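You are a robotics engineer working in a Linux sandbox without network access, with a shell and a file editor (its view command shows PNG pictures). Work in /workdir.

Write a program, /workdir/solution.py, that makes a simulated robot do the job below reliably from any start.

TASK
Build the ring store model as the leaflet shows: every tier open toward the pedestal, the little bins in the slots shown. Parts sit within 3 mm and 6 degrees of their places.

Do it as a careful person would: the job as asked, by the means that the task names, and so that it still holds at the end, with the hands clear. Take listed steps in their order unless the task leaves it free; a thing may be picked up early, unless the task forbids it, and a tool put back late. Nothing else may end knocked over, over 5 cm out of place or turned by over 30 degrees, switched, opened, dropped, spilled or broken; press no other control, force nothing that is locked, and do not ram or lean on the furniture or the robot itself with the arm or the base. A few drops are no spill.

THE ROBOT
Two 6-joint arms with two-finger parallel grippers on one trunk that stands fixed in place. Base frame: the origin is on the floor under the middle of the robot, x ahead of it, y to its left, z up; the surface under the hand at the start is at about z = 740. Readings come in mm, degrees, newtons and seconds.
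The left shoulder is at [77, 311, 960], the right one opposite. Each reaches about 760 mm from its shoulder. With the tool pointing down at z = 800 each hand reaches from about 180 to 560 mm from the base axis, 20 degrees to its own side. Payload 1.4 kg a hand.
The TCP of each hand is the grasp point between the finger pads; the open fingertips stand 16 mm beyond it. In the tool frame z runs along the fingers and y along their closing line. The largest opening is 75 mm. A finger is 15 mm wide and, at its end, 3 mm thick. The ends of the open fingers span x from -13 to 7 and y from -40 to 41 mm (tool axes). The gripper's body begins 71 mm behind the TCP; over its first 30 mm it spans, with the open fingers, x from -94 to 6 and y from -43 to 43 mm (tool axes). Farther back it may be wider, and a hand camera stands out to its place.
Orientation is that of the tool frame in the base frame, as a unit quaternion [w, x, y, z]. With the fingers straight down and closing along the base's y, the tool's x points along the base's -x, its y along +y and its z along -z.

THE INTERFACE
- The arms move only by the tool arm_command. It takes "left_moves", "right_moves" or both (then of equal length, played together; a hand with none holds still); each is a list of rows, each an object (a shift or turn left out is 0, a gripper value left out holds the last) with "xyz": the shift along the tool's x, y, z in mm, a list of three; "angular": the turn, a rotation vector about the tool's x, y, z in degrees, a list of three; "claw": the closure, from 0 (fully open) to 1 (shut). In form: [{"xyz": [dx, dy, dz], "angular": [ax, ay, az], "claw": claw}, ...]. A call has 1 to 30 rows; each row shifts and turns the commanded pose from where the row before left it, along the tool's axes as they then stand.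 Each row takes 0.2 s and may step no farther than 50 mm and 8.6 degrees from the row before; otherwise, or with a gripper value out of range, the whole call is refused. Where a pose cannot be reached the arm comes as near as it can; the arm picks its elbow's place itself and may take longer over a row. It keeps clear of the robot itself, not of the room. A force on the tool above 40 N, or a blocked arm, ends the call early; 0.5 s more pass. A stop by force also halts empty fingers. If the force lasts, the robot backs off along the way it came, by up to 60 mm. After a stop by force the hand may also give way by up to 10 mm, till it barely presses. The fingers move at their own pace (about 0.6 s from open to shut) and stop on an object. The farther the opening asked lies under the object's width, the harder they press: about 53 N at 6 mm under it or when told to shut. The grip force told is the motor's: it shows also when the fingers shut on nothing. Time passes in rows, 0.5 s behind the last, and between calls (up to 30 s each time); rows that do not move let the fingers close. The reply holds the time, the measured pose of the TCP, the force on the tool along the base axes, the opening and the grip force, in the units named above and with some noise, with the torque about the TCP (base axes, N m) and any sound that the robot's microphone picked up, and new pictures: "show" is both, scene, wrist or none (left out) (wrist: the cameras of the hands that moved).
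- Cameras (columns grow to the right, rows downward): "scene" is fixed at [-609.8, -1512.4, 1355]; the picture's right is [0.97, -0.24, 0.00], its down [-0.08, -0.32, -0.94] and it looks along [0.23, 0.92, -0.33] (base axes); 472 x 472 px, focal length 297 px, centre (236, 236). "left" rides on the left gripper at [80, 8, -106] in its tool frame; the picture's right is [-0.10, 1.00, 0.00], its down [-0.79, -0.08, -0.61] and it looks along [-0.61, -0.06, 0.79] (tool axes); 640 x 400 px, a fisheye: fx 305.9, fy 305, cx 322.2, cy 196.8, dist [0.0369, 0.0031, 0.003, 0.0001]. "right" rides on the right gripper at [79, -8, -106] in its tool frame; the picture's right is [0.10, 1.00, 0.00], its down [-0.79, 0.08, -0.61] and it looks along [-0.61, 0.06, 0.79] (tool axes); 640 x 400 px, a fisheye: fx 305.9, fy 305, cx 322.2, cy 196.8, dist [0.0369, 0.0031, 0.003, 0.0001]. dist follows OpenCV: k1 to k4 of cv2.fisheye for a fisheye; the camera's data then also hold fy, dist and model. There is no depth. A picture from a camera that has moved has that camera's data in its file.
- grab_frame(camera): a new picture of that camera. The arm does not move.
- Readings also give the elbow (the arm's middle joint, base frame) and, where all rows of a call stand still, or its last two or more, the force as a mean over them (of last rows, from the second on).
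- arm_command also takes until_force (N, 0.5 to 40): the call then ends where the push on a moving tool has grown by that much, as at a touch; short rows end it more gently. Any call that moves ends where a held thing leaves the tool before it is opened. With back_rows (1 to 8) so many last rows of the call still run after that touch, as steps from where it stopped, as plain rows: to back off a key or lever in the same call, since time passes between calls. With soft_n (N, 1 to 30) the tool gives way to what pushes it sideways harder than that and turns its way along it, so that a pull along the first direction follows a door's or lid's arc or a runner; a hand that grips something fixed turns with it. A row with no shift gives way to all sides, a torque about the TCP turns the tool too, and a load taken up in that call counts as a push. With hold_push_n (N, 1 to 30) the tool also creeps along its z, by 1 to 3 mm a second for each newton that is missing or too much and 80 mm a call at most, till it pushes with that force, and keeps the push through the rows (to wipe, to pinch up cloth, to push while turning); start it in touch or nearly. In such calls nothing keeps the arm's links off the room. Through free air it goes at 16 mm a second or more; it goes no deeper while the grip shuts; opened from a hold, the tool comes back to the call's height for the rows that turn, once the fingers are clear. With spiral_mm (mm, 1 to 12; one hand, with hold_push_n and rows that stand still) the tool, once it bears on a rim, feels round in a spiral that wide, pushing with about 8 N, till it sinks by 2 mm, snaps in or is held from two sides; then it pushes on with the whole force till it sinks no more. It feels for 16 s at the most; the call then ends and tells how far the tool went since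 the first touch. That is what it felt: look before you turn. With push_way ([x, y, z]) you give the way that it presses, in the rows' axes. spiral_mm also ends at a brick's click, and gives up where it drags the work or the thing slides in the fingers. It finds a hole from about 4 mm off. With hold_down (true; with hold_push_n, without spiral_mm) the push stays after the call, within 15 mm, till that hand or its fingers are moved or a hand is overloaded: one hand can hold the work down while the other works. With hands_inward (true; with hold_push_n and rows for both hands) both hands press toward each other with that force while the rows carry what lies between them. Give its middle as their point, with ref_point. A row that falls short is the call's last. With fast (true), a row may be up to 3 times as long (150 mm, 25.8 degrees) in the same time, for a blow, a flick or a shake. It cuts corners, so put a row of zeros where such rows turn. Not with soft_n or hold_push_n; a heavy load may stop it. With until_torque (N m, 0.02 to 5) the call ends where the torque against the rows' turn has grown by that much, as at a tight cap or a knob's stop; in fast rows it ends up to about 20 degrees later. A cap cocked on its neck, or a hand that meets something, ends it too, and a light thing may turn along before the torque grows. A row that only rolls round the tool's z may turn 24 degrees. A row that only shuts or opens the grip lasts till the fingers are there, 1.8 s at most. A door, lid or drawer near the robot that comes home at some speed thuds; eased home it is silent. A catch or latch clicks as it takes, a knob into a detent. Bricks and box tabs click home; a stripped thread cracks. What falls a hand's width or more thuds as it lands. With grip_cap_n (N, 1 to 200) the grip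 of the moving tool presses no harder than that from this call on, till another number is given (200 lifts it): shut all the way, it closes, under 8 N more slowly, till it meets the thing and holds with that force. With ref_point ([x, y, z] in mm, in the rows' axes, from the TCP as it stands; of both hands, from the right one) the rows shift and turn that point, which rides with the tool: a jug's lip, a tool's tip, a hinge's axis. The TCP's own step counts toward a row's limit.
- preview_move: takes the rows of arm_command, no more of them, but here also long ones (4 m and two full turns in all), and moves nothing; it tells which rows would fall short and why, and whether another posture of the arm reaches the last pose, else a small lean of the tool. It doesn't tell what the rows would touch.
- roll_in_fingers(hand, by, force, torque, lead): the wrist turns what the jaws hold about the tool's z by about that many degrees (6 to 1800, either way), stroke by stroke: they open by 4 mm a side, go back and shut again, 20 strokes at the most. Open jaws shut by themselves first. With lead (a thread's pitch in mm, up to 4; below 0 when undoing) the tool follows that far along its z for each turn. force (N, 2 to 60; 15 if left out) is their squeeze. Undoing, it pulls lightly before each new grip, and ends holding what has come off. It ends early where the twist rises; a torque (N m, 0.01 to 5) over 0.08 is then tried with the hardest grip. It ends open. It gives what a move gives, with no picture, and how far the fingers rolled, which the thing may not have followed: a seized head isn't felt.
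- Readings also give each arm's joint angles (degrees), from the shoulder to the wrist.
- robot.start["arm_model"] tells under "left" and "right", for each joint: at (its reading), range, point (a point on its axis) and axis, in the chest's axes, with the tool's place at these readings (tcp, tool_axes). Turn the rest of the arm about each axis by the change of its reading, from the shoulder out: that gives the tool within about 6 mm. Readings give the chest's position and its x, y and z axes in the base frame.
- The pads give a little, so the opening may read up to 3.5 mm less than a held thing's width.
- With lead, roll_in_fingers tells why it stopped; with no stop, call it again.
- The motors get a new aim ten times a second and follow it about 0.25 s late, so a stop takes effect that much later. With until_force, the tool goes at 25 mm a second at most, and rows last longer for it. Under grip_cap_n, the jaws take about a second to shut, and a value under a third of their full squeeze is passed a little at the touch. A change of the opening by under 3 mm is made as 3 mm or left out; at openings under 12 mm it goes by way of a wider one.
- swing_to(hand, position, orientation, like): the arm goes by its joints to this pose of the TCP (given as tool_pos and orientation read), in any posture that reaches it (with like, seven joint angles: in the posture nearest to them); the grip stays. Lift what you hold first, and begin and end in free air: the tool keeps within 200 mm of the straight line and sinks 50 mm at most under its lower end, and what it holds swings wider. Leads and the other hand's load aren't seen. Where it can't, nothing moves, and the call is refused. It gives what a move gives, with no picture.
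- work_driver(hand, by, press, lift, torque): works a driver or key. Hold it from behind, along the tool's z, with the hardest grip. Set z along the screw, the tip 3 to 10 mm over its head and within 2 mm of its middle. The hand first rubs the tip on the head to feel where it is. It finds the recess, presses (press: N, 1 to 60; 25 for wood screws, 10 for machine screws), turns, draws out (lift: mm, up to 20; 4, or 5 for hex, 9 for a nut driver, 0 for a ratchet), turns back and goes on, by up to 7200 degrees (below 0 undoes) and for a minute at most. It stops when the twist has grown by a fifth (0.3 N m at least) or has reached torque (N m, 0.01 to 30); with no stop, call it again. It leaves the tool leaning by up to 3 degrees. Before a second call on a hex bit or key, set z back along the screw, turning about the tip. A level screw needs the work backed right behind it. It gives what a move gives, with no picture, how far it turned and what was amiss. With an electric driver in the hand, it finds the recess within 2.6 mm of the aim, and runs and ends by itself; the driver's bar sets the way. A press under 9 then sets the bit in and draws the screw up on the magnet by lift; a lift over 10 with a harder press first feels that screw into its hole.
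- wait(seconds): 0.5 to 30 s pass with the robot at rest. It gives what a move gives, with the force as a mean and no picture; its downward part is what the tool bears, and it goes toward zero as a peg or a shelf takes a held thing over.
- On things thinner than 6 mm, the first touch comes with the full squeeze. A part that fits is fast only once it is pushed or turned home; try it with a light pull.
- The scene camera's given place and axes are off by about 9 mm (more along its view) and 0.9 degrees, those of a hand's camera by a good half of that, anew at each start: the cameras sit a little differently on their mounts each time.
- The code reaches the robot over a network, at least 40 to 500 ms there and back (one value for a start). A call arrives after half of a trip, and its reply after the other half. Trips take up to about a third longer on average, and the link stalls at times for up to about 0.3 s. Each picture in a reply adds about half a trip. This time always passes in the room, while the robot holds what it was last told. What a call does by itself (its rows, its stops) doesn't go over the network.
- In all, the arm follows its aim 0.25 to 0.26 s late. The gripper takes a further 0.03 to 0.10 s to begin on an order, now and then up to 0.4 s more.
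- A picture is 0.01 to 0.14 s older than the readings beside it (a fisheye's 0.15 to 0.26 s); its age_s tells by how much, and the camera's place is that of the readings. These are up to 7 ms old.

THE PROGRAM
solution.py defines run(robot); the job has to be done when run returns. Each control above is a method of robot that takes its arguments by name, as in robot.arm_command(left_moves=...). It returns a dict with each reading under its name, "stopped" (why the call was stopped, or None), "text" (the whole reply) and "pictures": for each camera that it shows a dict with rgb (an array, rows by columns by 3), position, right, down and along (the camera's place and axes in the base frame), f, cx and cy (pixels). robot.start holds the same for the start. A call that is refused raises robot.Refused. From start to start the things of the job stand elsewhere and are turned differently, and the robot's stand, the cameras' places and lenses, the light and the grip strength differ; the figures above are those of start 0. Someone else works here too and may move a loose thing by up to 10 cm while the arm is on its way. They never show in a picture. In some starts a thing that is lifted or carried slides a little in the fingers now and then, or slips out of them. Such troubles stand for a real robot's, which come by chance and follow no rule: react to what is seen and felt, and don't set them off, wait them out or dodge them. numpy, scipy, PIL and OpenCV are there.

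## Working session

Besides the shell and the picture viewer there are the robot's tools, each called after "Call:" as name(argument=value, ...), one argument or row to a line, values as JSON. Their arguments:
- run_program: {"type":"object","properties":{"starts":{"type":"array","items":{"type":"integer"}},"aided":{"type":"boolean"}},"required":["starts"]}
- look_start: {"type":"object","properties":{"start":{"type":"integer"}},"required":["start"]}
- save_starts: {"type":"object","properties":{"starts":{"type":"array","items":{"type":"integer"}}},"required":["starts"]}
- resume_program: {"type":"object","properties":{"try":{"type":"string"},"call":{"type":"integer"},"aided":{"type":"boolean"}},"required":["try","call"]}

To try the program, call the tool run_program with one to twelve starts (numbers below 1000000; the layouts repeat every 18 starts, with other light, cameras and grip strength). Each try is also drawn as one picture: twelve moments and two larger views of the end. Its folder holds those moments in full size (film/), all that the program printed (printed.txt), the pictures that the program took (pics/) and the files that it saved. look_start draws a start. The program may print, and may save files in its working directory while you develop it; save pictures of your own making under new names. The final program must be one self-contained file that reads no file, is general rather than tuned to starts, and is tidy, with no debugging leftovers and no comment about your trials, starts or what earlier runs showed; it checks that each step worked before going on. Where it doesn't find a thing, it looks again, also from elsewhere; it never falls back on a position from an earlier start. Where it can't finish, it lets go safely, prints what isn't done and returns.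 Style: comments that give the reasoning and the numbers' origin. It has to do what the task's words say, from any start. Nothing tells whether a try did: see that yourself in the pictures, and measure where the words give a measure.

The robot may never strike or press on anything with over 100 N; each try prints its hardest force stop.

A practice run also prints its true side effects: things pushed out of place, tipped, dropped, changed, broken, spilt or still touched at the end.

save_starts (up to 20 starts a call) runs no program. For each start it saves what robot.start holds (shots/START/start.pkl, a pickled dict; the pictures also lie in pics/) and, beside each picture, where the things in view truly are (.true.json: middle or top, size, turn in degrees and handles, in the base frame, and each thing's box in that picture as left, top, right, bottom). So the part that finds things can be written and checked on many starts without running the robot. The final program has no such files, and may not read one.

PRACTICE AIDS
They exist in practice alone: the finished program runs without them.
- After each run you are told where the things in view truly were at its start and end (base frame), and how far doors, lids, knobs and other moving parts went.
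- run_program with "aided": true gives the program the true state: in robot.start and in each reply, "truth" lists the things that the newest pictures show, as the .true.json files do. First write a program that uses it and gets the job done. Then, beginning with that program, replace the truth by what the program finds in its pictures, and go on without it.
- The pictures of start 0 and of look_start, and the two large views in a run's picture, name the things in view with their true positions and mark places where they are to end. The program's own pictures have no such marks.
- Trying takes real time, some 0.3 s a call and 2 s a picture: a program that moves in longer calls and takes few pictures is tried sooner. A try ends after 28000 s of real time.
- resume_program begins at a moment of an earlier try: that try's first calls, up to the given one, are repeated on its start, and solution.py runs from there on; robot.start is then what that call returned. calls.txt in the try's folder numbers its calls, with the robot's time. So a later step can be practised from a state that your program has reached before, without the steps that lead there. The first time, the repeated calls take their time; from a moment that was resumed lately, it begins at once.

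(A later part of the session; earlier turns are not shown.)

View /workdir/pics/ov0.png

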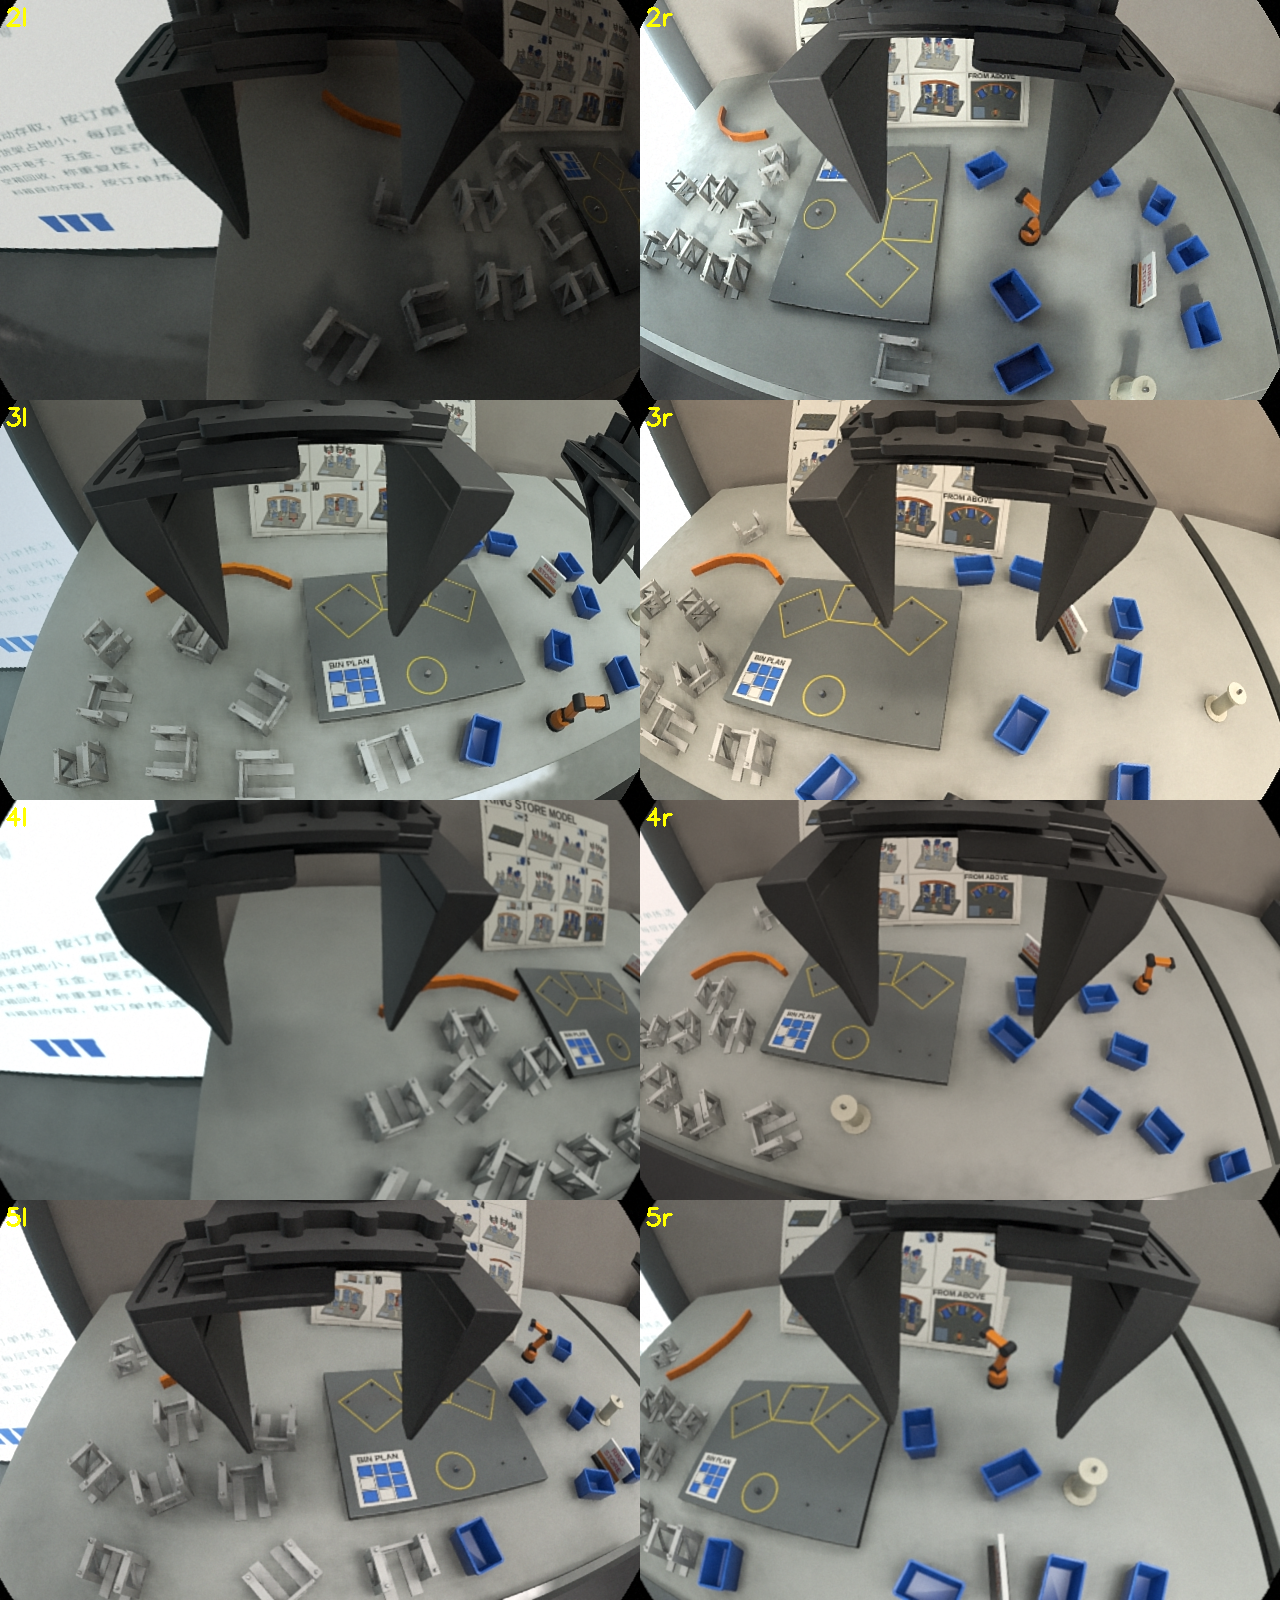

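View /workdir/pics/ov1.png

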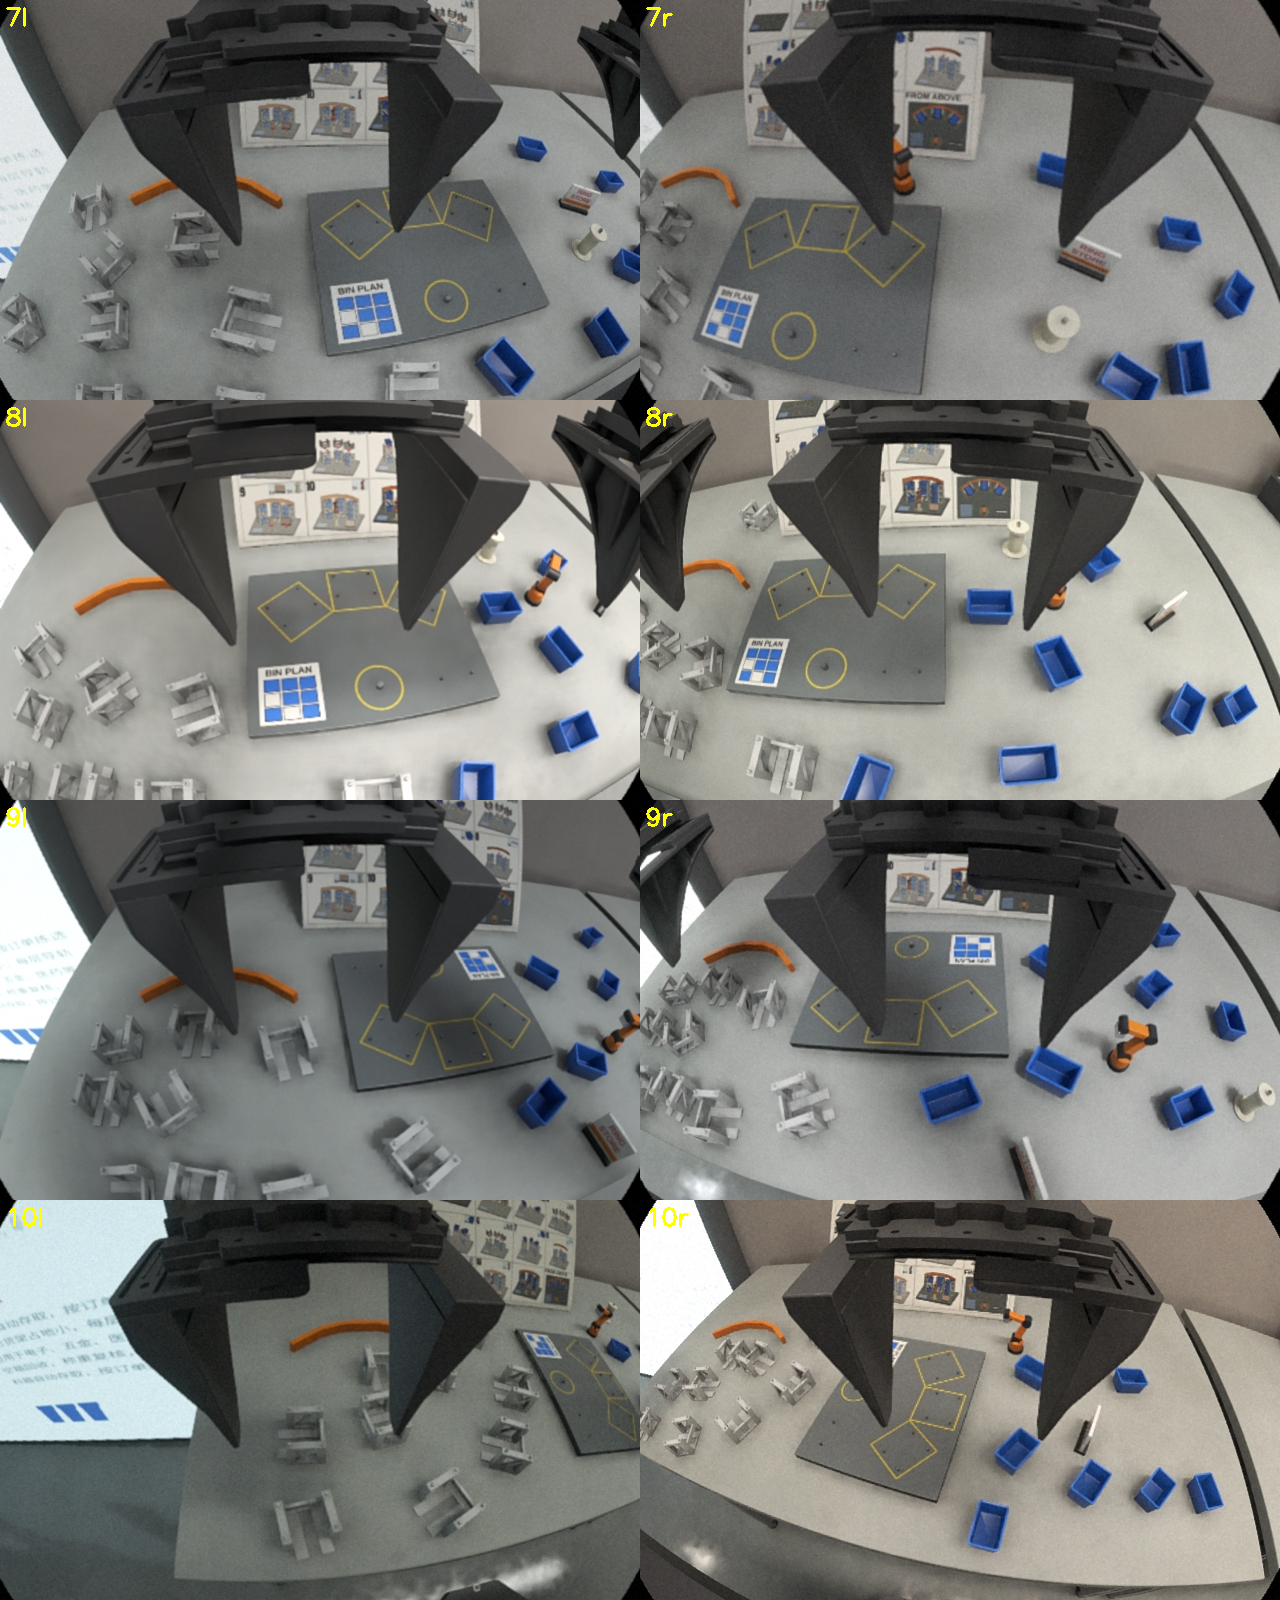

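View /workdir/pics/ov2.png

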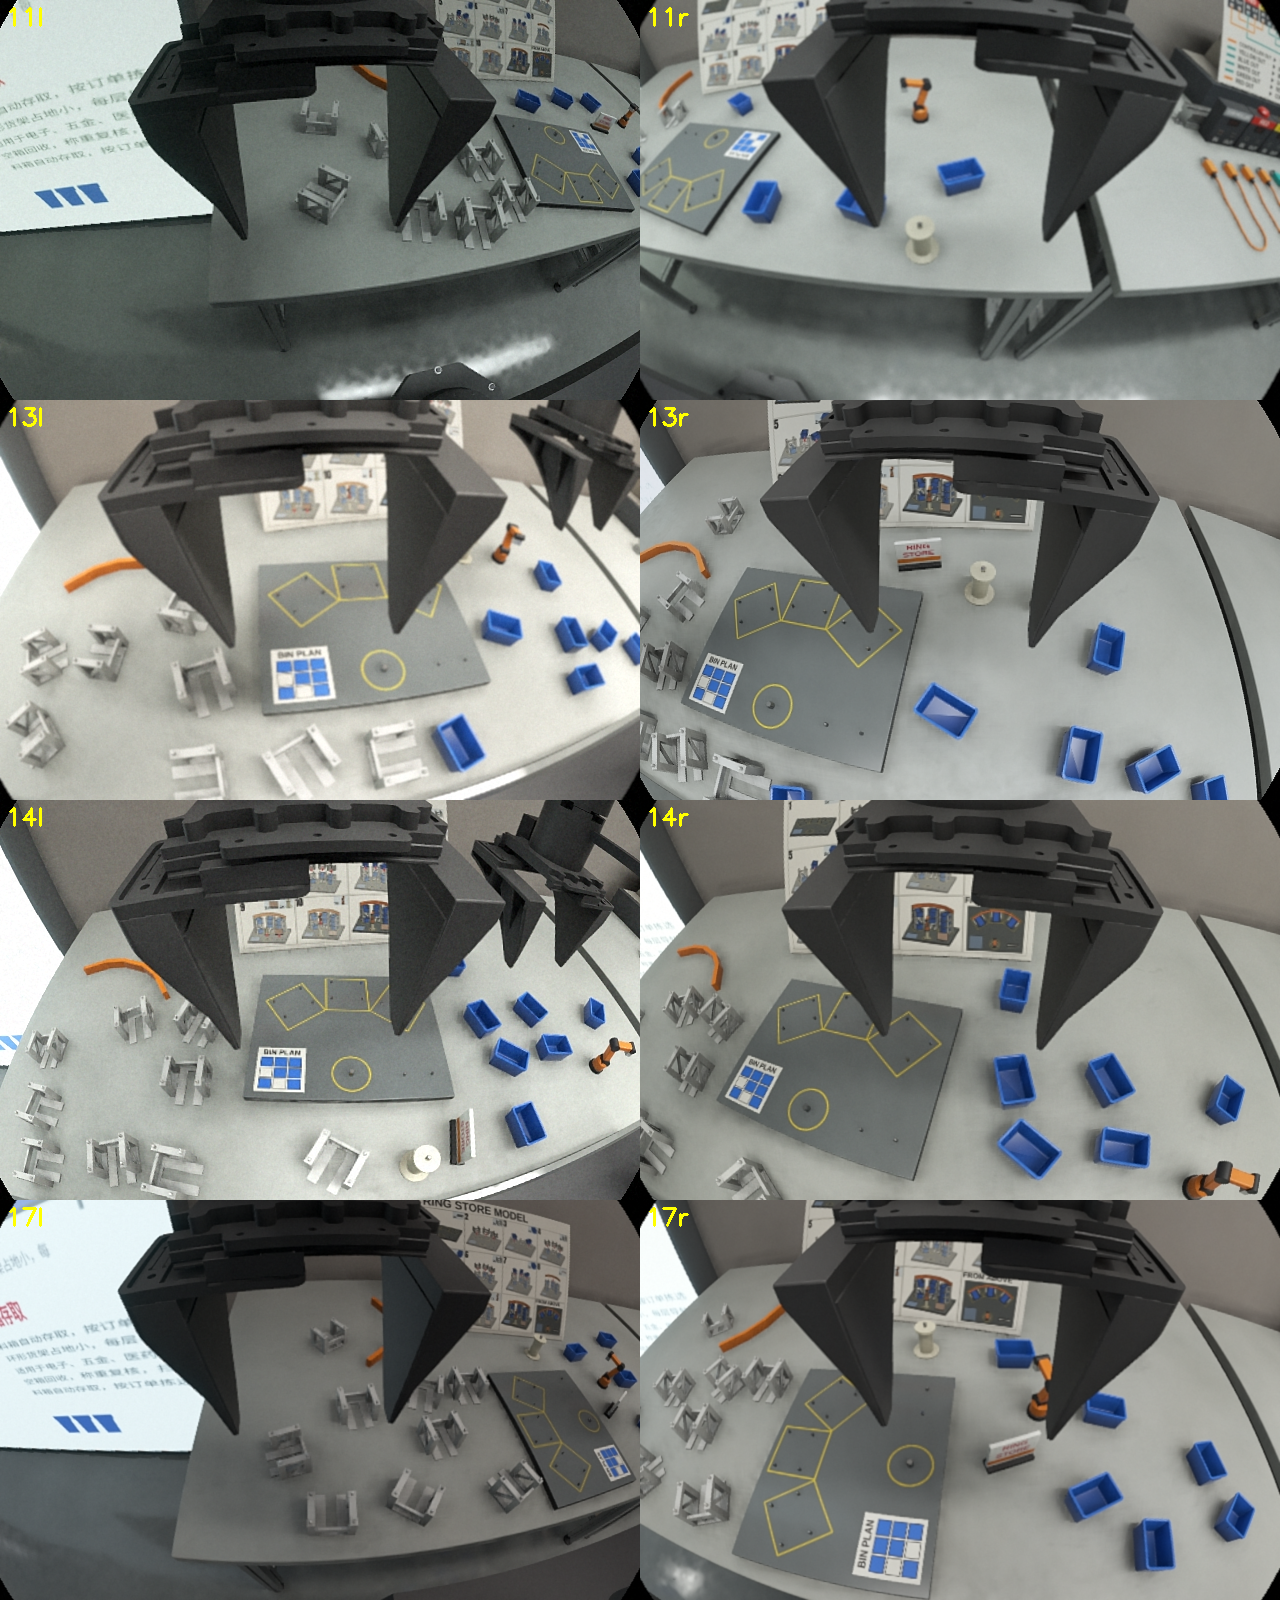

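```bash
mkdir -p /workdir/dev && cd /workdir && cat > dev/lib0.py <<'E'
import numpy as np, cv2, pickle, json
from scipy.spatial.transform import Rotation as Rot
def qR(q): return Rot.from_quat([q[1],q[2],q[3],q[0]]).as_matrix()
def Rq(R):
    x,y,z,w=Rot.from_matrix(R).as_quat(); return [w,x,y,z]
DOWN=np.diag([-1.,1,-1])
def Rz(a): return Rot.from_euler('z',a,degrees=True).as_matrix()
def Ry(a): return Rot.from_euler('y',a,degrees=True).as_matrix()
def Rx(a): return Rot.from_euler('x',a,degrees=True).as_matrix()
def tool(yaw=0,pitch=0,roll=0):
    # pitch>0: fingers lean away from the camera side (forward)
    return Rz(yaw)@Ry(-pitch)@Rx(roll)@DOWN
class Arm:
    def __init__(s,robot,h):
        s.r=robot; s.h=h; s.read(robot.start); s.cp=s.p.copy(); s.cR=s.R.copy()
    def read(s,r):
        s.last=r; s.p=np.array(r[s.h+'_tool_pos']); s.R=qR(r[s.h+'_orientation']); s.q=np.array(r[s.h+'_joint angles']); s.f=np.array(r[s.h+'_contact_force']); s.w=r[s.h+'_gripper_width']
    def rows(s,p,R,step=40,astep=8,claw=None):
        p=np.array(p,float)
        rv=Rot.from_matrix(s.cR.T@R).as_rotvec(degrees=True)
        n=max(1,int(np.ceil(max(np.linalg.norm(p-s.cp)/step,np.linalg.norm(rv)/astep))))
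        out=[];Rc=s.cR.copy()
        for i in range(n):
            row={'xyz':(Rc.T@(p-s.cp)/n).tolist(),'angular':(rv/n).tolist()}
            if claw is not None: row['claw']=claw
            out.append(row); Rc=Rc@Rot.from_rotvec(rv/n,degrees=True).as_matrix()
        s.cp=p; s.cR=R
        return out
    def go(s,p,R=None,show=None,still=0,step=40,astep=8,claw=None,**kw):
        if R is None: R=s.cR
        rows=s.rows(p,R,step,astep,claw)+[{'xyz':[0,0,0]}]*still
        while rows:
            a=dict(kw); a[s.h+'_moves']=rows[:30]; rows=rows[30:]
            if show and not rows: a['show']=show
            r=s.r.arm_command(**a); s.read(r)
        print(s.h,'go',np.round(p,1),'err',np.round(s.p-s.cp,1),'rot',np.round(Rot.from_matrix(s.R@s.cR.T).as_rotvec(degrees=True),1),'f',s.f,'q',s.q,'w',s.w,r['stopped'],'t',r['t'])
        return r
E
cat dev/lib0.py - > solution.py <<'E'
def run(robot):
    print([k for k in dir(robot) if not k.startswith('_')])
    print(robot.start.get('truth'))
    L=Arm(robot,'left'); R=Arm(robot,'right')
    r=L.go([330,200,1000],tool(0,20),still=2,show='wrist'); print(r['text'])
    r=L.go([450,60,1000],tool(0,45),still=2,show='wrist')
    r=L.go([520,60,950],tool(0,55),still=2,show='wrist')
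    r=L.go([560,60,960],tool(0,55),still=2,show='wrist')
    r=L.go([560,60,900],tool(0,55),still=2,show='wrist')
    print(r['text'])
    print(r.get('truth'))
    print(robot.preview_move(left_moves=[{'xyz':[0,0,300]}]))
E
```

```text
(no output)
```

Call:
run_program(
  starts=[0],
  aided=true,
)

```text
start 0: the program ran to its end; ended at 11 s after 6 calls; force stops 0; side effects: none; picture: runs/003_start0/film.png
truly, at the start (base frame, mm): model base middle [478.0, 46.0, 751.0], turned -88.0 degrees; rack tier middle [290.0, 257.0, 762.0], turned -37.0 degrees; rack tier middle [384.0, 250.0, 762.0], turned 79.0 degrees; rack tier middle [295.0, 474.0, 762.0], turned 49.0 degrees; model bin middle [372.0, -393.0, 755.0], turned 97.0 degrees; model bin middle [334.0, -502.0, 755.0], turned 62.0 degrees; rack tier middle [294.0, 128.0, 762.0], turned -18.0 degrees; rack tier middle [465.0, 392.0, 762.0], turned -52.0 degrees; rack tier middle [331.0, 359.0, 762.0], turned 65.0 degrees; model bin middle [296.0, -402.0, 755.0], turned 144.0 degrees; model bin middle [420.0, -152.0, 755.0], turned -94.0 degrees; rack tier middle [482.0, 266.0, 762.0], turned 157.0 degrees; rack tier middle [683.0, 404.0, 762.0], turned 115.0 degrees; rack tier middle [414.0, 516.0, 762.0], turned 163.0 degrees; model bin middle [310.0, -110.0, 755.0], turned 70.0 degrees; model bin middle [513.0, -181.0, 755.0], turned -66.0 degrees
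truly, at the end (base frame, mm): model base middle [478.0, 46.0, 751.0], turned -88.0 degrees; rack tier middle [384.0, 250.0, 762.0], turned 79.0 degrees; model bin middle [372.0, -393.0, 755.0], turned 97.0 degrees; model bin middle [334.0, -502.0, 755.0], turned 62.0 degrees; rack tier middle [294.0, 128.0, 762.0], turned -18.0 degrees; rack tier middle [465.0, 392.0, 762.0], turned -52.0 degrees; model bin middle [296.0, -402.0, 755.0], turned 144.0 degrees; model bin middle [420.0, -152.0, 755.0], turned -94.0 degrees; rack tier middle [482.0, 266.0, 762.0], turned 157.0 degrees; rack tier middle [683.0, 404.0, 762.0], turned 115.0 degrees; rack tier middle [414.0, 516.0, 762.0], turned 163.0 degrees; model bin middle [310.0, -110.0, 755.0], turned 70.0 degrees; model bin middle [513.0, -181.0, 755.0], turned -66.0 degrees; model bin middle [618.0, -253.0, 755.0], turned 47.0 degrees; curved tie beam middle [567.0, 346.0, 749.0], turned -91.0 degrees; model pedestal middle [548.0, -340.0, 768.0], turned -98.0 degrees
110.0 mm and 0.0 degrees; no clear posture reaches the last pose from here)', 'left hand would fall short': 'row 1 (row 1: the arm is stretched; short by 110.0 mm and 0.0 degrees; no clear posture reaches the last pose from here)', 'truth': [{'name': 'model base', 'centre': [478.0, 46.0, 751.0], 'size': [280.0, 220.0, 22.0], 'yaw': -88.0, 'tilt': 0, 'foot_top_z': [740.0, 762.0]}, {'name': 'rack tier', 'centre': [384.0, 250.0, 762.0], 'size': [58.0, 56.0, 44.0], 'yaw': 79.0, 'tilt': 0, 'foot_top_z': [740.0, 784.0]}, {'name': 'model bin', 'centre': [372.0, -393.0, 755.0], 'size': [35.0, 54.0, 30.0], 'yaw': 97.0, 'tilt': 0, 'foot_top_z': [740.0, 770.0]}, {'name': 'model bin', 'centre': [334.0, -502.0, 755.0], 'size': [35.0, 54.0, 30.0], 'yaw': 62.0, 'tilt':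 0, 'foot_top_z': [740.0, 770.0]}, {'name': 'rack tier', 'centre': [294.0, 128.0, 762.0], 'size': [58.0, 56.0, 44.0], 'yaw': -18.0, 'tilt': 0, 'foot_top_z': [740.0, 784.0]}, {'name': 'rack tier', 'centre': [465.0, 392.0, 762.0], 'size': [58.0, 56.0, 44.0], 'yaw': -52.0, 'tilt': 0, 'foot_top_z': [740.0, 784.0]}, {'name': 'model bin', 'centre': [296.0, -402.0, 755.0], 'size': [35.0, 54.0, 30.0], 'yaw': 144.0, 'tilt': 0, 'foot_top_z': [740.0, 770.0]}, {'name': 'model bin', 'centre': [420.0, -152.0, 755.0], 'size': [35.0, 54.0, 30.0], 'yaw': -94.0, 'tilt': 0, 'foot_top_z': [740.0, 770.0]}, {'name': 'rack tier', 'centre': [482.0, 266.0, 762.0], 'size': [58.0, 56.0, 44.0], 'yaw': 157.0, 'tilt': 0, 'foot_top_z': [740.0, 784.0]}, {'name': 'rack tier', 'centre': [683.0, 404.0, 762.0], 'size': [58.0, 56.0, 44.0], 'yaw': 115.0, 'tilt': 0, 'foot_top_z': [740.0, 784.0]}, {'name': 'rack tier', 'centre': [414.0, 516.0, 762.0], 'size': [58.0, 56.0, 44.0], 'yaw': 163.0, 'tilt': 0, 'foot_top_z': [740.0, 784.0]}, {'name': 'model bin', 'centre': [310.0, -110.0, 755.0], 'size': [35.0, 54.0, 30.0], 'yaw': 70.0, 'tilt': 0, 'foot_top_z': [740.0, 770.0]}, {'name': 'model bin', 'centre': [513.0, -181.0, 755.0], 'size': [35.0, 54.0, 30.0], 'yaw': -66.0, 'tilt': 0, 'foot_top_z': [740.0, 770.0]}, {'name': 'model bin', 'centre': [618.0, -253.0, 755.0], 'size': [35.0, 54.0, 30.0], 'yaw': 47.0, 'tilt': 0, 'foot_top_z': [740.0, 770.0]}, {'name': 'curved tie beam', 'centre': [567.0, 346.0, 749.0], 'size': [241.0, 55.0, 18.0], 'yaw': -91.0, 'tilt': 0, 'foot_top_z': [740.0, 758.0]}, {'name': 'model pedestal', 'centre': [548.0, -340.0, 768.0], 'size': [40.0, 40.0, 55.0], 'yaw': -98.0, 'tilt': 0, 'foot_top_z': [740.0, 795.0]}], 'pictures': {}}
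```

```bash
cd /workdir; ls runs/003_start0 runs/003_start0/pics; cut -c1-400 runs/003_start0/printed.txt | head -70; cat runs/003_start0/calls.txt | cut -c1-200
```

```text
runs/003_start0:
calls.txt
film
film.png
pics
printed.txt
solution.py

runs/003_start0/pics:
000_left.json
000_left.png
000_right.json
000_right.png
000_scene.json
000_scene.png
001_left.json
001_left.png
002_left.json
002_left.png
003_left.json
003_left.png
005_left.json
005_left.png
006_left.json
006_left.png
['Refused', 'start']
[{'name': 'model base', 'centre': [478.0, 46.0, 751.0], 'size': [280.0, 220.0, 22.0], 'yaw': -88.0, 'tilt': 0, 'foot_top_z': [740.0, 762.0]}, {'name': 'rack tier', 'centre': [290.0, 257.0, 762.0], 'size': [58.0, 56.0, 44.0], 'yaw': -37.0, 'tilt': 0, 'foot_top_z': [740.0, 784.0]}, {'name': 'rack tier', 'centre': [384.0, 250.0, 762.0], 'size': [58.0, 56.0, 44.0], 'yaw': 79.0, 'tilt': 0, 'foot_top_z'
left go [ 330  200 1000] err [-5.6  1.4 -5.9] rot [ 0.2  1.8 -0.9] f [-1.1  0.7 -1.5] q [ 21.3  -4.5   0.  105.2  62.2  96.4  19.3] w 74.9 None t 2.7
t: 2.7
left_tool_pos: [324.4, 201.4, 994.1]
left_orientation: [0.158, 0.008, 0.987, 0.0]
left_contact_force: [-1.1, 0.7, -1.5]
left_mean force: [-0.3, 0.29, -1.55]
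left_ft_torque: [-0.05, 0.12, -0.09]
left_gripper_width: 74.9
left_finger_force: 0.0
left_joint angles: [21.3, -4.5, 0.0, 105.2, 62.2, 96.4, 19.3]
left_elbow: [59.0, 299.9, 1222.9]
right_tool_pos: [314.8, -534.3, 957.4]
right_orientation: [0.003, 0.007, 1.0, -0.009]
right_contact_force: [-0.3, -0.5, 0.4]
right_mean force: [-0.08, 0.17, 0.05]
right_ft_torque: [-0.03, 0.0, -0.02]
right_gripper_width: 74.9
right_finger_force: 0.0
right_joint angles: [-37.9, 23.3, 0.0, 81.5, 74.4, 90.7, -37.1]
right_elbow: [158.0, -375.9, 1203.2]
left joints allow a turn about the tool's z of: [150.0, -100.0]
chest position: [-0.1, 0.0, 960.0]
chest axes: [[1.0, 0.0, 0.0], [0.0, 1.0, 0.0], [0.0, 0.0, 1.0]]
left go [ 450   60 1000] err [-6.7  4.2 -3.4] rot [ 0.5  1.5 -0.7] f [-4.3  5.4 -3.1] q [ 38.2  14.5   0.   91.3  37.4 115.1  28.9] w 74.9 None t 5.0
left go [520  60 950] err [-2.3 -3.1  6.8] rot [-1.2  0.1 -0.5] f [-0.8 -0.1  2.2] q [ 34.6  22.7   0.   96.6  10.8 116.8  22.2] w 74.9 None t 6.9
left go [560  60 960] err [-0.7  0.4  6.3] rot [-0.8 -1.1  0.6] f [-7.5  3.7 -1.6] q [ 31.8  29.    0.   86.1  13.2 116.   20.1] w 74.9 None t 8.6
left go [560  60 900] err [-0.4 -0.8  6. ] rot [-0.2 -0.   0.7] f [ 0.  -0.9  1.2] q [ 31.9  33.8   0.   92.1   3.7 116.   20.2] w 74.9 None t 10.3
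t: 10.3
left_tool_pos: [559.6, 59.2, 906.0]
left_orientation: [0.462, -0.006, 0.887, 0.001]
left_contact_force: [0.0, -0.9, 1.2]
left_mean force: [0.01, -0.44, 1.62]
left_ft_torque: [0.08, 0.1, 0.1]
left_gripper_width: 74.9
left_finger_force: 0.1
left_joint angles: [31.9, 33.8, 0.0, 92.1, 3.7, 116.0, 20.2]
left_elbow: [202.0, 212.0, 1179.0]
right_tool_pos: [314.9, -534.2, 957.4]
right_orientation: [0.003, 0.006, 1.0, -0.01]
right_contact_force: [0.1, -0.1, 0.3]
right_mean force: [-0.04, 0.14, 0.31]
right_ft_torque: [0.0, 0.02, -0.02]
right_gripper_width: 74.9
right_finger_force: 0.1
right_joint angles: [-37.9, 23.3, 0.0, 81.5, 74.4, 90.7, -37.1]
right_elbow: [158.0, -375.9, 1203.2]
left joints allow a turn about the tool's z of: [140.0, -100.0]
chest position: [-0.1, 0.0, 960.0]
chest axes: [[1.0, 0.0, 0.0], [0.0, 1.0, 0.0], [0.0, 0.0, 1.0]]
[{'name': 'model base', 'centre': [478.0, 46.0, 751.0], 'size': [280.0, 220.0, 22.0], 'yaw': -88.0, 'tilt': 0, 'foot_top_z': [740.0, 762.0]}, {'name': 'rack tier', 'centre': [384.0, 250.0, 762.0], 'size': [58.0, 56.0, 44.0], 'yaw': 79.0, 'tilt': 0, 'foot_top_z': [740.0, 784.0]}, {'name': 'model bin', 'centre': [372.0, -393.0, 755.0], 'size': [35.0, 54.0, 30.0], 'yaw': 97.0, 'tilt': 0, 'foot_top_z'
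{'stopped': None, 'text': 'left hand would fall short: row 1 (row 1: the arm is stretched; short by 110.0 mm and 0.0 degrees; no clear posture reaches the last pose from here)', 'left hand would fall short': 'row 1 (row 1: the arm is stretched; short by 110.0 mm and 0.0 degrees; no clear posture reaches the last pose from here)', 'truth': [{'name': 'model base', 'centre': [478.0, 46.0, 751.0], 'si
1 2.7 s arm_command
2 5.0 s arm_command
3 6.9 s arm_command
4 8.6 s arm_command
5 10.3 s arm_command
6 10.7 s preview_move
```

```bash
cd /workdir; python3 -c "
import cv2,numpy as np
ims=[cv2.imread(f'runs/003_start0/pics/00{i}_left.png')[::-1,::-1] for i in (2,3,5,6)]
cv2.imwrite('pics/a.png',np.vstack([np.hstack(ims[:2]),np.hstack(ims[2:])]))
"
```

```text
(no output)
```

View /workdir/pics/a.png

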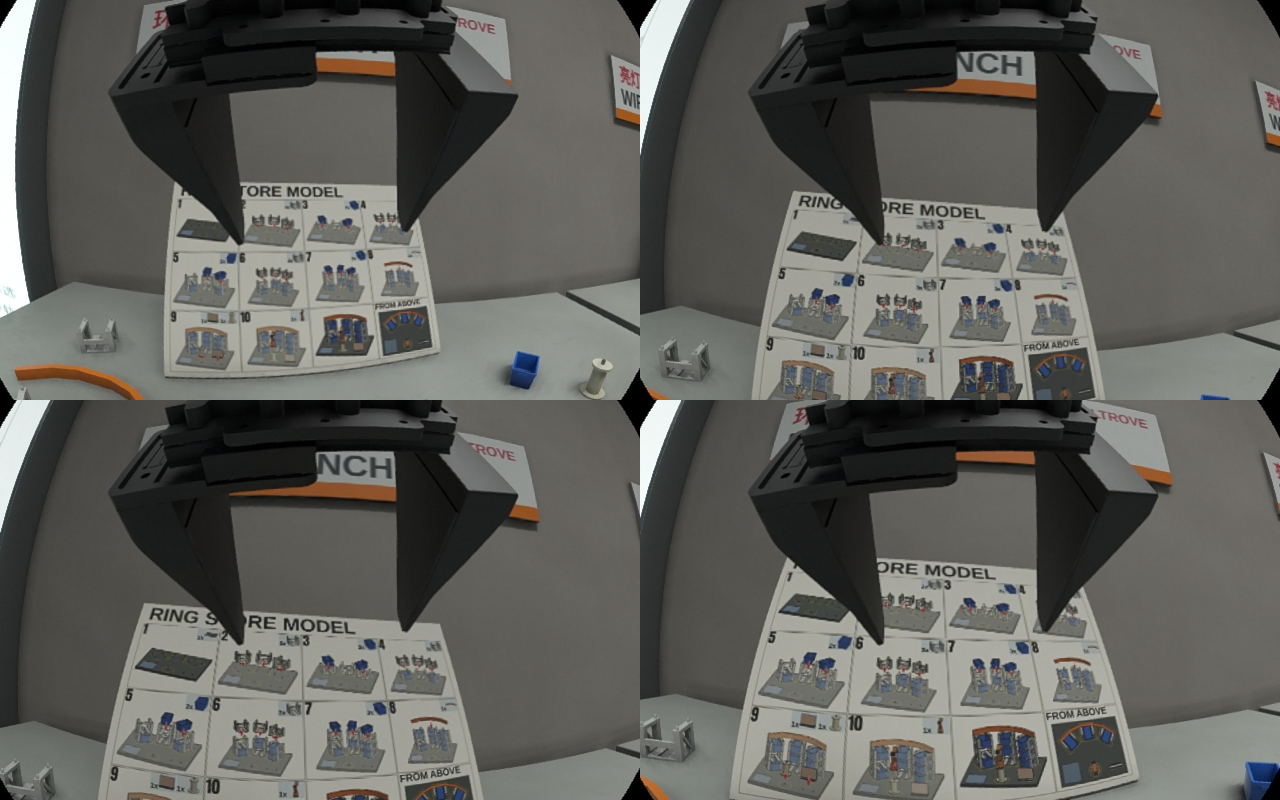

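View /workdir/runs/003_start0/film.png

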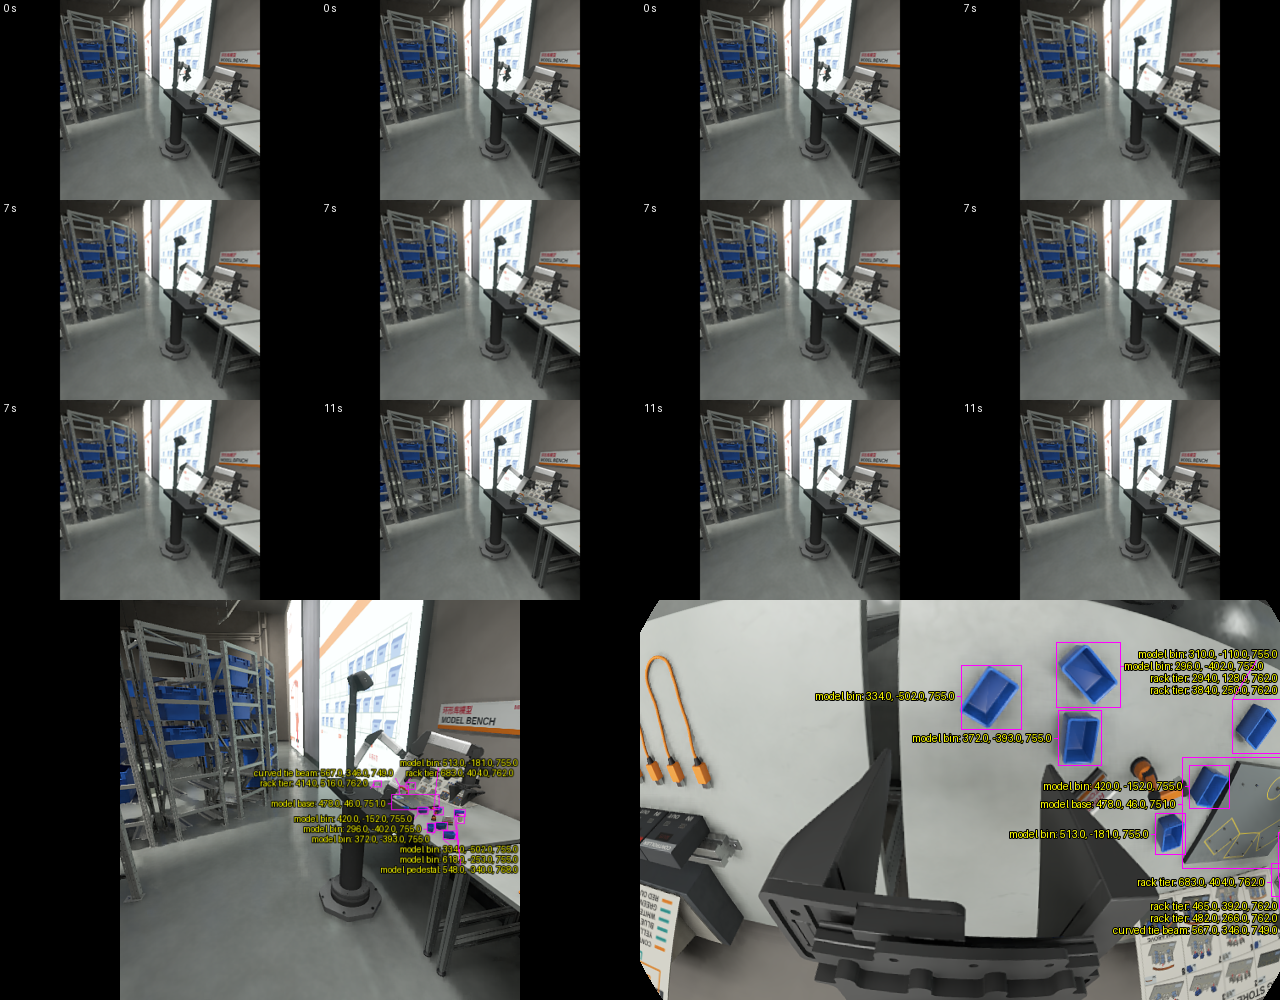

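```bash
cd /workdir; cat >> dev/lib0.py <<'E'
def cam_ray(c,u,v):
    x=(np.asarray(u,float)-c['cx'])/c['f']; y=(np.asarray(v,float)-c['cy'])/c['fy']
    td=np.hypot(x,y)+1e-12; t=td.copy(); k=c['dist']
    for _ in range(8): t=td/(1+k[0]*t**2+k[1]*t**4+k[2]*t**6+k[3]*t**8)
    d=np.stack([np.sin(t)*x/td,np.sin(t)*y/td,np.cos(t)],-1)
    return d@np.array([c['right'],c['down'],c['along']])
def cam_proj(c,P):
    Q=(np.asarray(P,float)-np.array(c['position']))@np.array([c['right'],c['down'],c['along']]).T
    r=np.hypot(Q[...,0],Q[...,1])+1e-12; t=np.arctan2(r,Q[...,2]); k=c['dist']
    td=t*(1+k[0]*t**2+k[1]*t**4+k[2]*t**6+k[3]*t**8)
    return np.stack([c['cx']+c['f']*td*Q[...,0]/r,c['cy']+c['fy']*td*Q[...,1]/r],-1)
def tri(obs):
    A=np.zeros((3,3));b=np.zeros(3)
    for c,u,v in obs:
        d=cam_ray(c,u,v); M=np.eye(3)-np.outer(d,d); A+=M; b+=M@np.array(c['position'])
    return np.linalg.solve(A,b)
def load(p):
    c=json.load(open(p+'.json')); c['rgb']=cv2.imread(p+'.png')[...,::-1].copy(); return c
E
python3 - <<'E'
import sys; sys.path.insert(0,'dev')
from lib0 import *
c2=load('runs/003_start0/pics/002_left'); c6=load('runs/003_start0/pics/006_left'); c5=load('runs/003_start0/pics/005_left')
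f=lambda c,u,v:(c,639-u,399-v)
print(tri([f(c2,174,182),f(c6,147,157),f(c5,144,203)]))
print(tri([f(c2,440,352),f(c6,499,380)]))
c=c2
for u,v in [(165,376),(440,352)]:
    d=cam_ray(c,639-u,399-v); p=np.array(c['position']); print(p+d*(740-p[2])/d[2])
E
```

```text
[800.00913949 271.1472049  996.63345665]
[ 685.69327779 -130.86721458  703.76110708]
[642.90053084 280.23487794 740.        ]
[ 637.91787345 -106.70403869  740.        ]
```

```bash
cd /workdir; cat dev/lib0.py - > solution.py <<'E'
def run(robot):
    L=Arm(robot,'left')
    L.go([450,200,1000],tool(0,45))
    n=np.array([-0.9,0,0.43]); up=np.array([0.43,0,0.9]); R=tool(0,50)
    for s,ys in [(215,[140,40]),(130,[-50,40,140,230]),(45,[230,140,40,-50])]:
        for y in ys:
            P=np.array([665,y,740])+s*up
            cam=P+n*165
            r=L.go(cam-R@np.array([80,8,-106]),R,still=2,show='wrist')
E
```

```text
(no output)
```

Call:
run_program(
  starts=[0],
)

```text
start 0: the program ran to its end; ended at 23 s after 11 calls; force stops 0; side effects: none; picture: runs/004_start0/film.png
truly, at the start (base frame, mm): model base middle [478.0, 46.0, 751.0], turned -88.0 degrees; rack tier middle [290.0, 257.0, 762.0], turned -37.0 degrees; rack tier middle [384.0, 250.0, 762.0], turned 79.0 degrees; rack tier middle [295.0, 474.0, 762.0], turned 49.0 degrees; model bin middle [372.0, -393.0, 755.0], turned 97.0 degrees; model bin middle [334.0, -502.0, 755.0], turned 62.0 degrees; rack tier middle [294.0, 128.0, 762.0], turned -18.0 degrees; rack tier middle [465.0, 392.0, 762.0], turned -52.0 degrees; rack tier middle [331.0, 359.0, 762.0], turned 65.0 degrees; model bin middle [296.0, -402.0, 755.0], turned 144.0 degrees; model bin middle [420.0, -152.0, 755.0], turned -94.0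 degrees; rack tier middle [482.0, 266.0, 762.0], turned 157.0 degrees; rack tier middle [683.0, 404.0, 762.0], turned 115.0 degrees; rack tier middle [414.0, 516.0, 762.0], turned 163.0 degrees; model bin middle [310.0, -110.0, 755.0], turned 70.0 degrees; model bin middle [513.0, -181.0, 755.0], turned -66.0 degrees
truly, at the end (base frame, mm): model base middle [478.0, 46.0, 751.0], turned -88.0 degrees; rack tier middle [384.0, 250.0, 762.0], turned 79.0 degrees; model bin middle [372.0, -393.0, 755.0], turned 97.0 degrees; model bin middle [334.0, -502.0, 755.0], turned 62.0 degrees; rack tier middle [294.0, 128.0, 762.0], turned -18.0 degrees; rack tier middle [465.0, 392.0, 762.0], turned -52.0 degrees; model bin middle [296.0, -402.0, 755.0], turned 144.0 degrees; model bin middle [420.0, -152.0, 755.0], turned -94.0 degrees; rack tier middle [482.0, 266.0, 762.0], turned 157.0 degrees; rack tier middle [683.0, 404.0, 762.0], turned 115.0 degrees; rack tier middle [414.0, 516.0, 762.0], turned 163.0 degrees; model bin middle [310.0, -110.0, 755.0], turned 70.0 degrees; model bin middle [513.0, -181.0, 755.0], turned -66.0 degrees; model bin middle [618.0, -253.0, 755.0], turned 47.0 degrees; curved tie beam middle [567.0, 346.0, 749.0], turned -91.0 degrees; model pedestal middle [548.0, -340.0, 768.0], turned -98.0 degrees
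left go [ 450  200 1000] err [-5.  -3.4  1.3] rot [-0.4  1.2 -2.3] f [ 1.1 -0.4  3.2] q [ 18.2  -0.9   0.  108.7  29.5 100.6  11.9] w 74.9 None t 2.5
left go [741.6 132.  997.6] err [-71.1   9.9 -21.5] rot [ 0.2  3.1 -0.1] f [ 3.3 -2.  -2.4] q [ 17.   64.6   0.   15.6  54.2 102.4  11.7] w 74.9 stopped in row 8 (left hand): the arm was blocked; the commanded pose is now the measured one t 5.1
left go [741.6  32.  997.6] err [-74.6 108.5 -24.5] rot [ 0.4  3.9 -0.3] f [ 2.6 -0.8  0.1] q [ 17.2  63.8   0.   17.5  54.  102.4  11.7] w 74.9 stopped in row 2 (left hand): the arm was blocked; the commanded pose is now the measured one t 6.7
left go [705.  -58.  921.1] err [-76.6 106.2  -9.1] rot [-0.5  1.9 -1.1] f [-12.    6.8  -3. ] q [ 27.7  53.2   0.   52.8  29.1 109.   18.8] w 74.9 None t 8.9
left go [705.   32.  921.1] err [-86.9 113.  -45.2] rot [1.4 6.6 0.8] f [-1.9 -0.2 -3.4] q [ 18.6  45.6   0.   72.5  20.4 104.   13.3] w 74.9 None t 10.8
left go [705.  132.  921.1] err [-77.7 110.4 -30.7] rot [0.3 4.7 0.8] f [ 9.5 -1.  -0.4] q [ 7.1 39.9  0.  80.3 14.8 95.8  5.4] w 74.9 None t 12.7
left go [705.  222.  921.1] err [-80.1 110.1 -30.7] rot [-0.   4.8  0.9] f [ 3.5  0.  -1.5] q [-3.7 38.8  0.  82.2 13.7 88.  -2. ] w 74.9 None t 14.6
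left go [668.5 222.  844.6] err [-79.8 108.1 -17.1] rot [-0.   3.8  0.6] f [4.7 0.  0.4] q [ -3.8  37.3   0.  101.3  -4.7  87.7  -2.2] w 74.9 None t 16.5
left go [668.5 132.  844.6] err [-85.3 106.1 -20.4] rot [ 0.2  4.1 -1.3] f [-0.4  0.  -1.2] q [  7.9  37.4   0.  101.9  -5.   94.9   4.6] w 74.9 None t 18.4
left go [668.5  32.  844.6] err [-79.8 105.1  -8.5] rot [-0.3  1.9 -1.3] f [-6.8  2.7  0.8] q [ 20.2  40.8   0.   93.8  -1.1 103.7  13.2] w 74.9 None t 20.4
left go [668.5 -58.  844.6] err [-80.1 103.2  -5.7] rot [-0.7  1.9 -1.3] f [-9.5  5.1 -0.4] q [ 30.1  48.6   0.   78.3   8.7 110.6  20.6] w 74.9 None t 22.3
```

```bash
cd /workdir; ls runs/004_start0/pics/*.png; python3 -c "
import cv2,numpy as np,glob
fs=sorted(glob.glob('runs/004_start0/pics/*_left.png'))[1:]
ims=[cv2.imread(fs[i])[::-1,::-1] for i in (2,3,8,9)]
cv2.imwrite('pics/a.png',cv2.resize(np.vstack([np.hstack(ims[:2]),np.hstack(ims[2:])]),None,fx=1.25,fy=1.25,interpolation=cv2.INTER_CUBIC))
"
```

```text
runs/004_start0/pics/000_left.png
runs/004_start0/pics/000_right.png
runs/004_start0/pics/000_scene.png
runs/004_start0/pics/002_left.png
runs/004_start0/pics/004_left.png
runs/004_start0/pics/005_left.png
runs/004_start0/pics/006_left.png
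runs/004_start0/pics/008_left.png
runs/004_start0/pics/009_left.png
runs/004_start0/pics/010_left.png
runs/004_start0/pics/012_left.png
runs/004_start0/pics/013_left.png
runs/004_start0/pics/014_left.png
```

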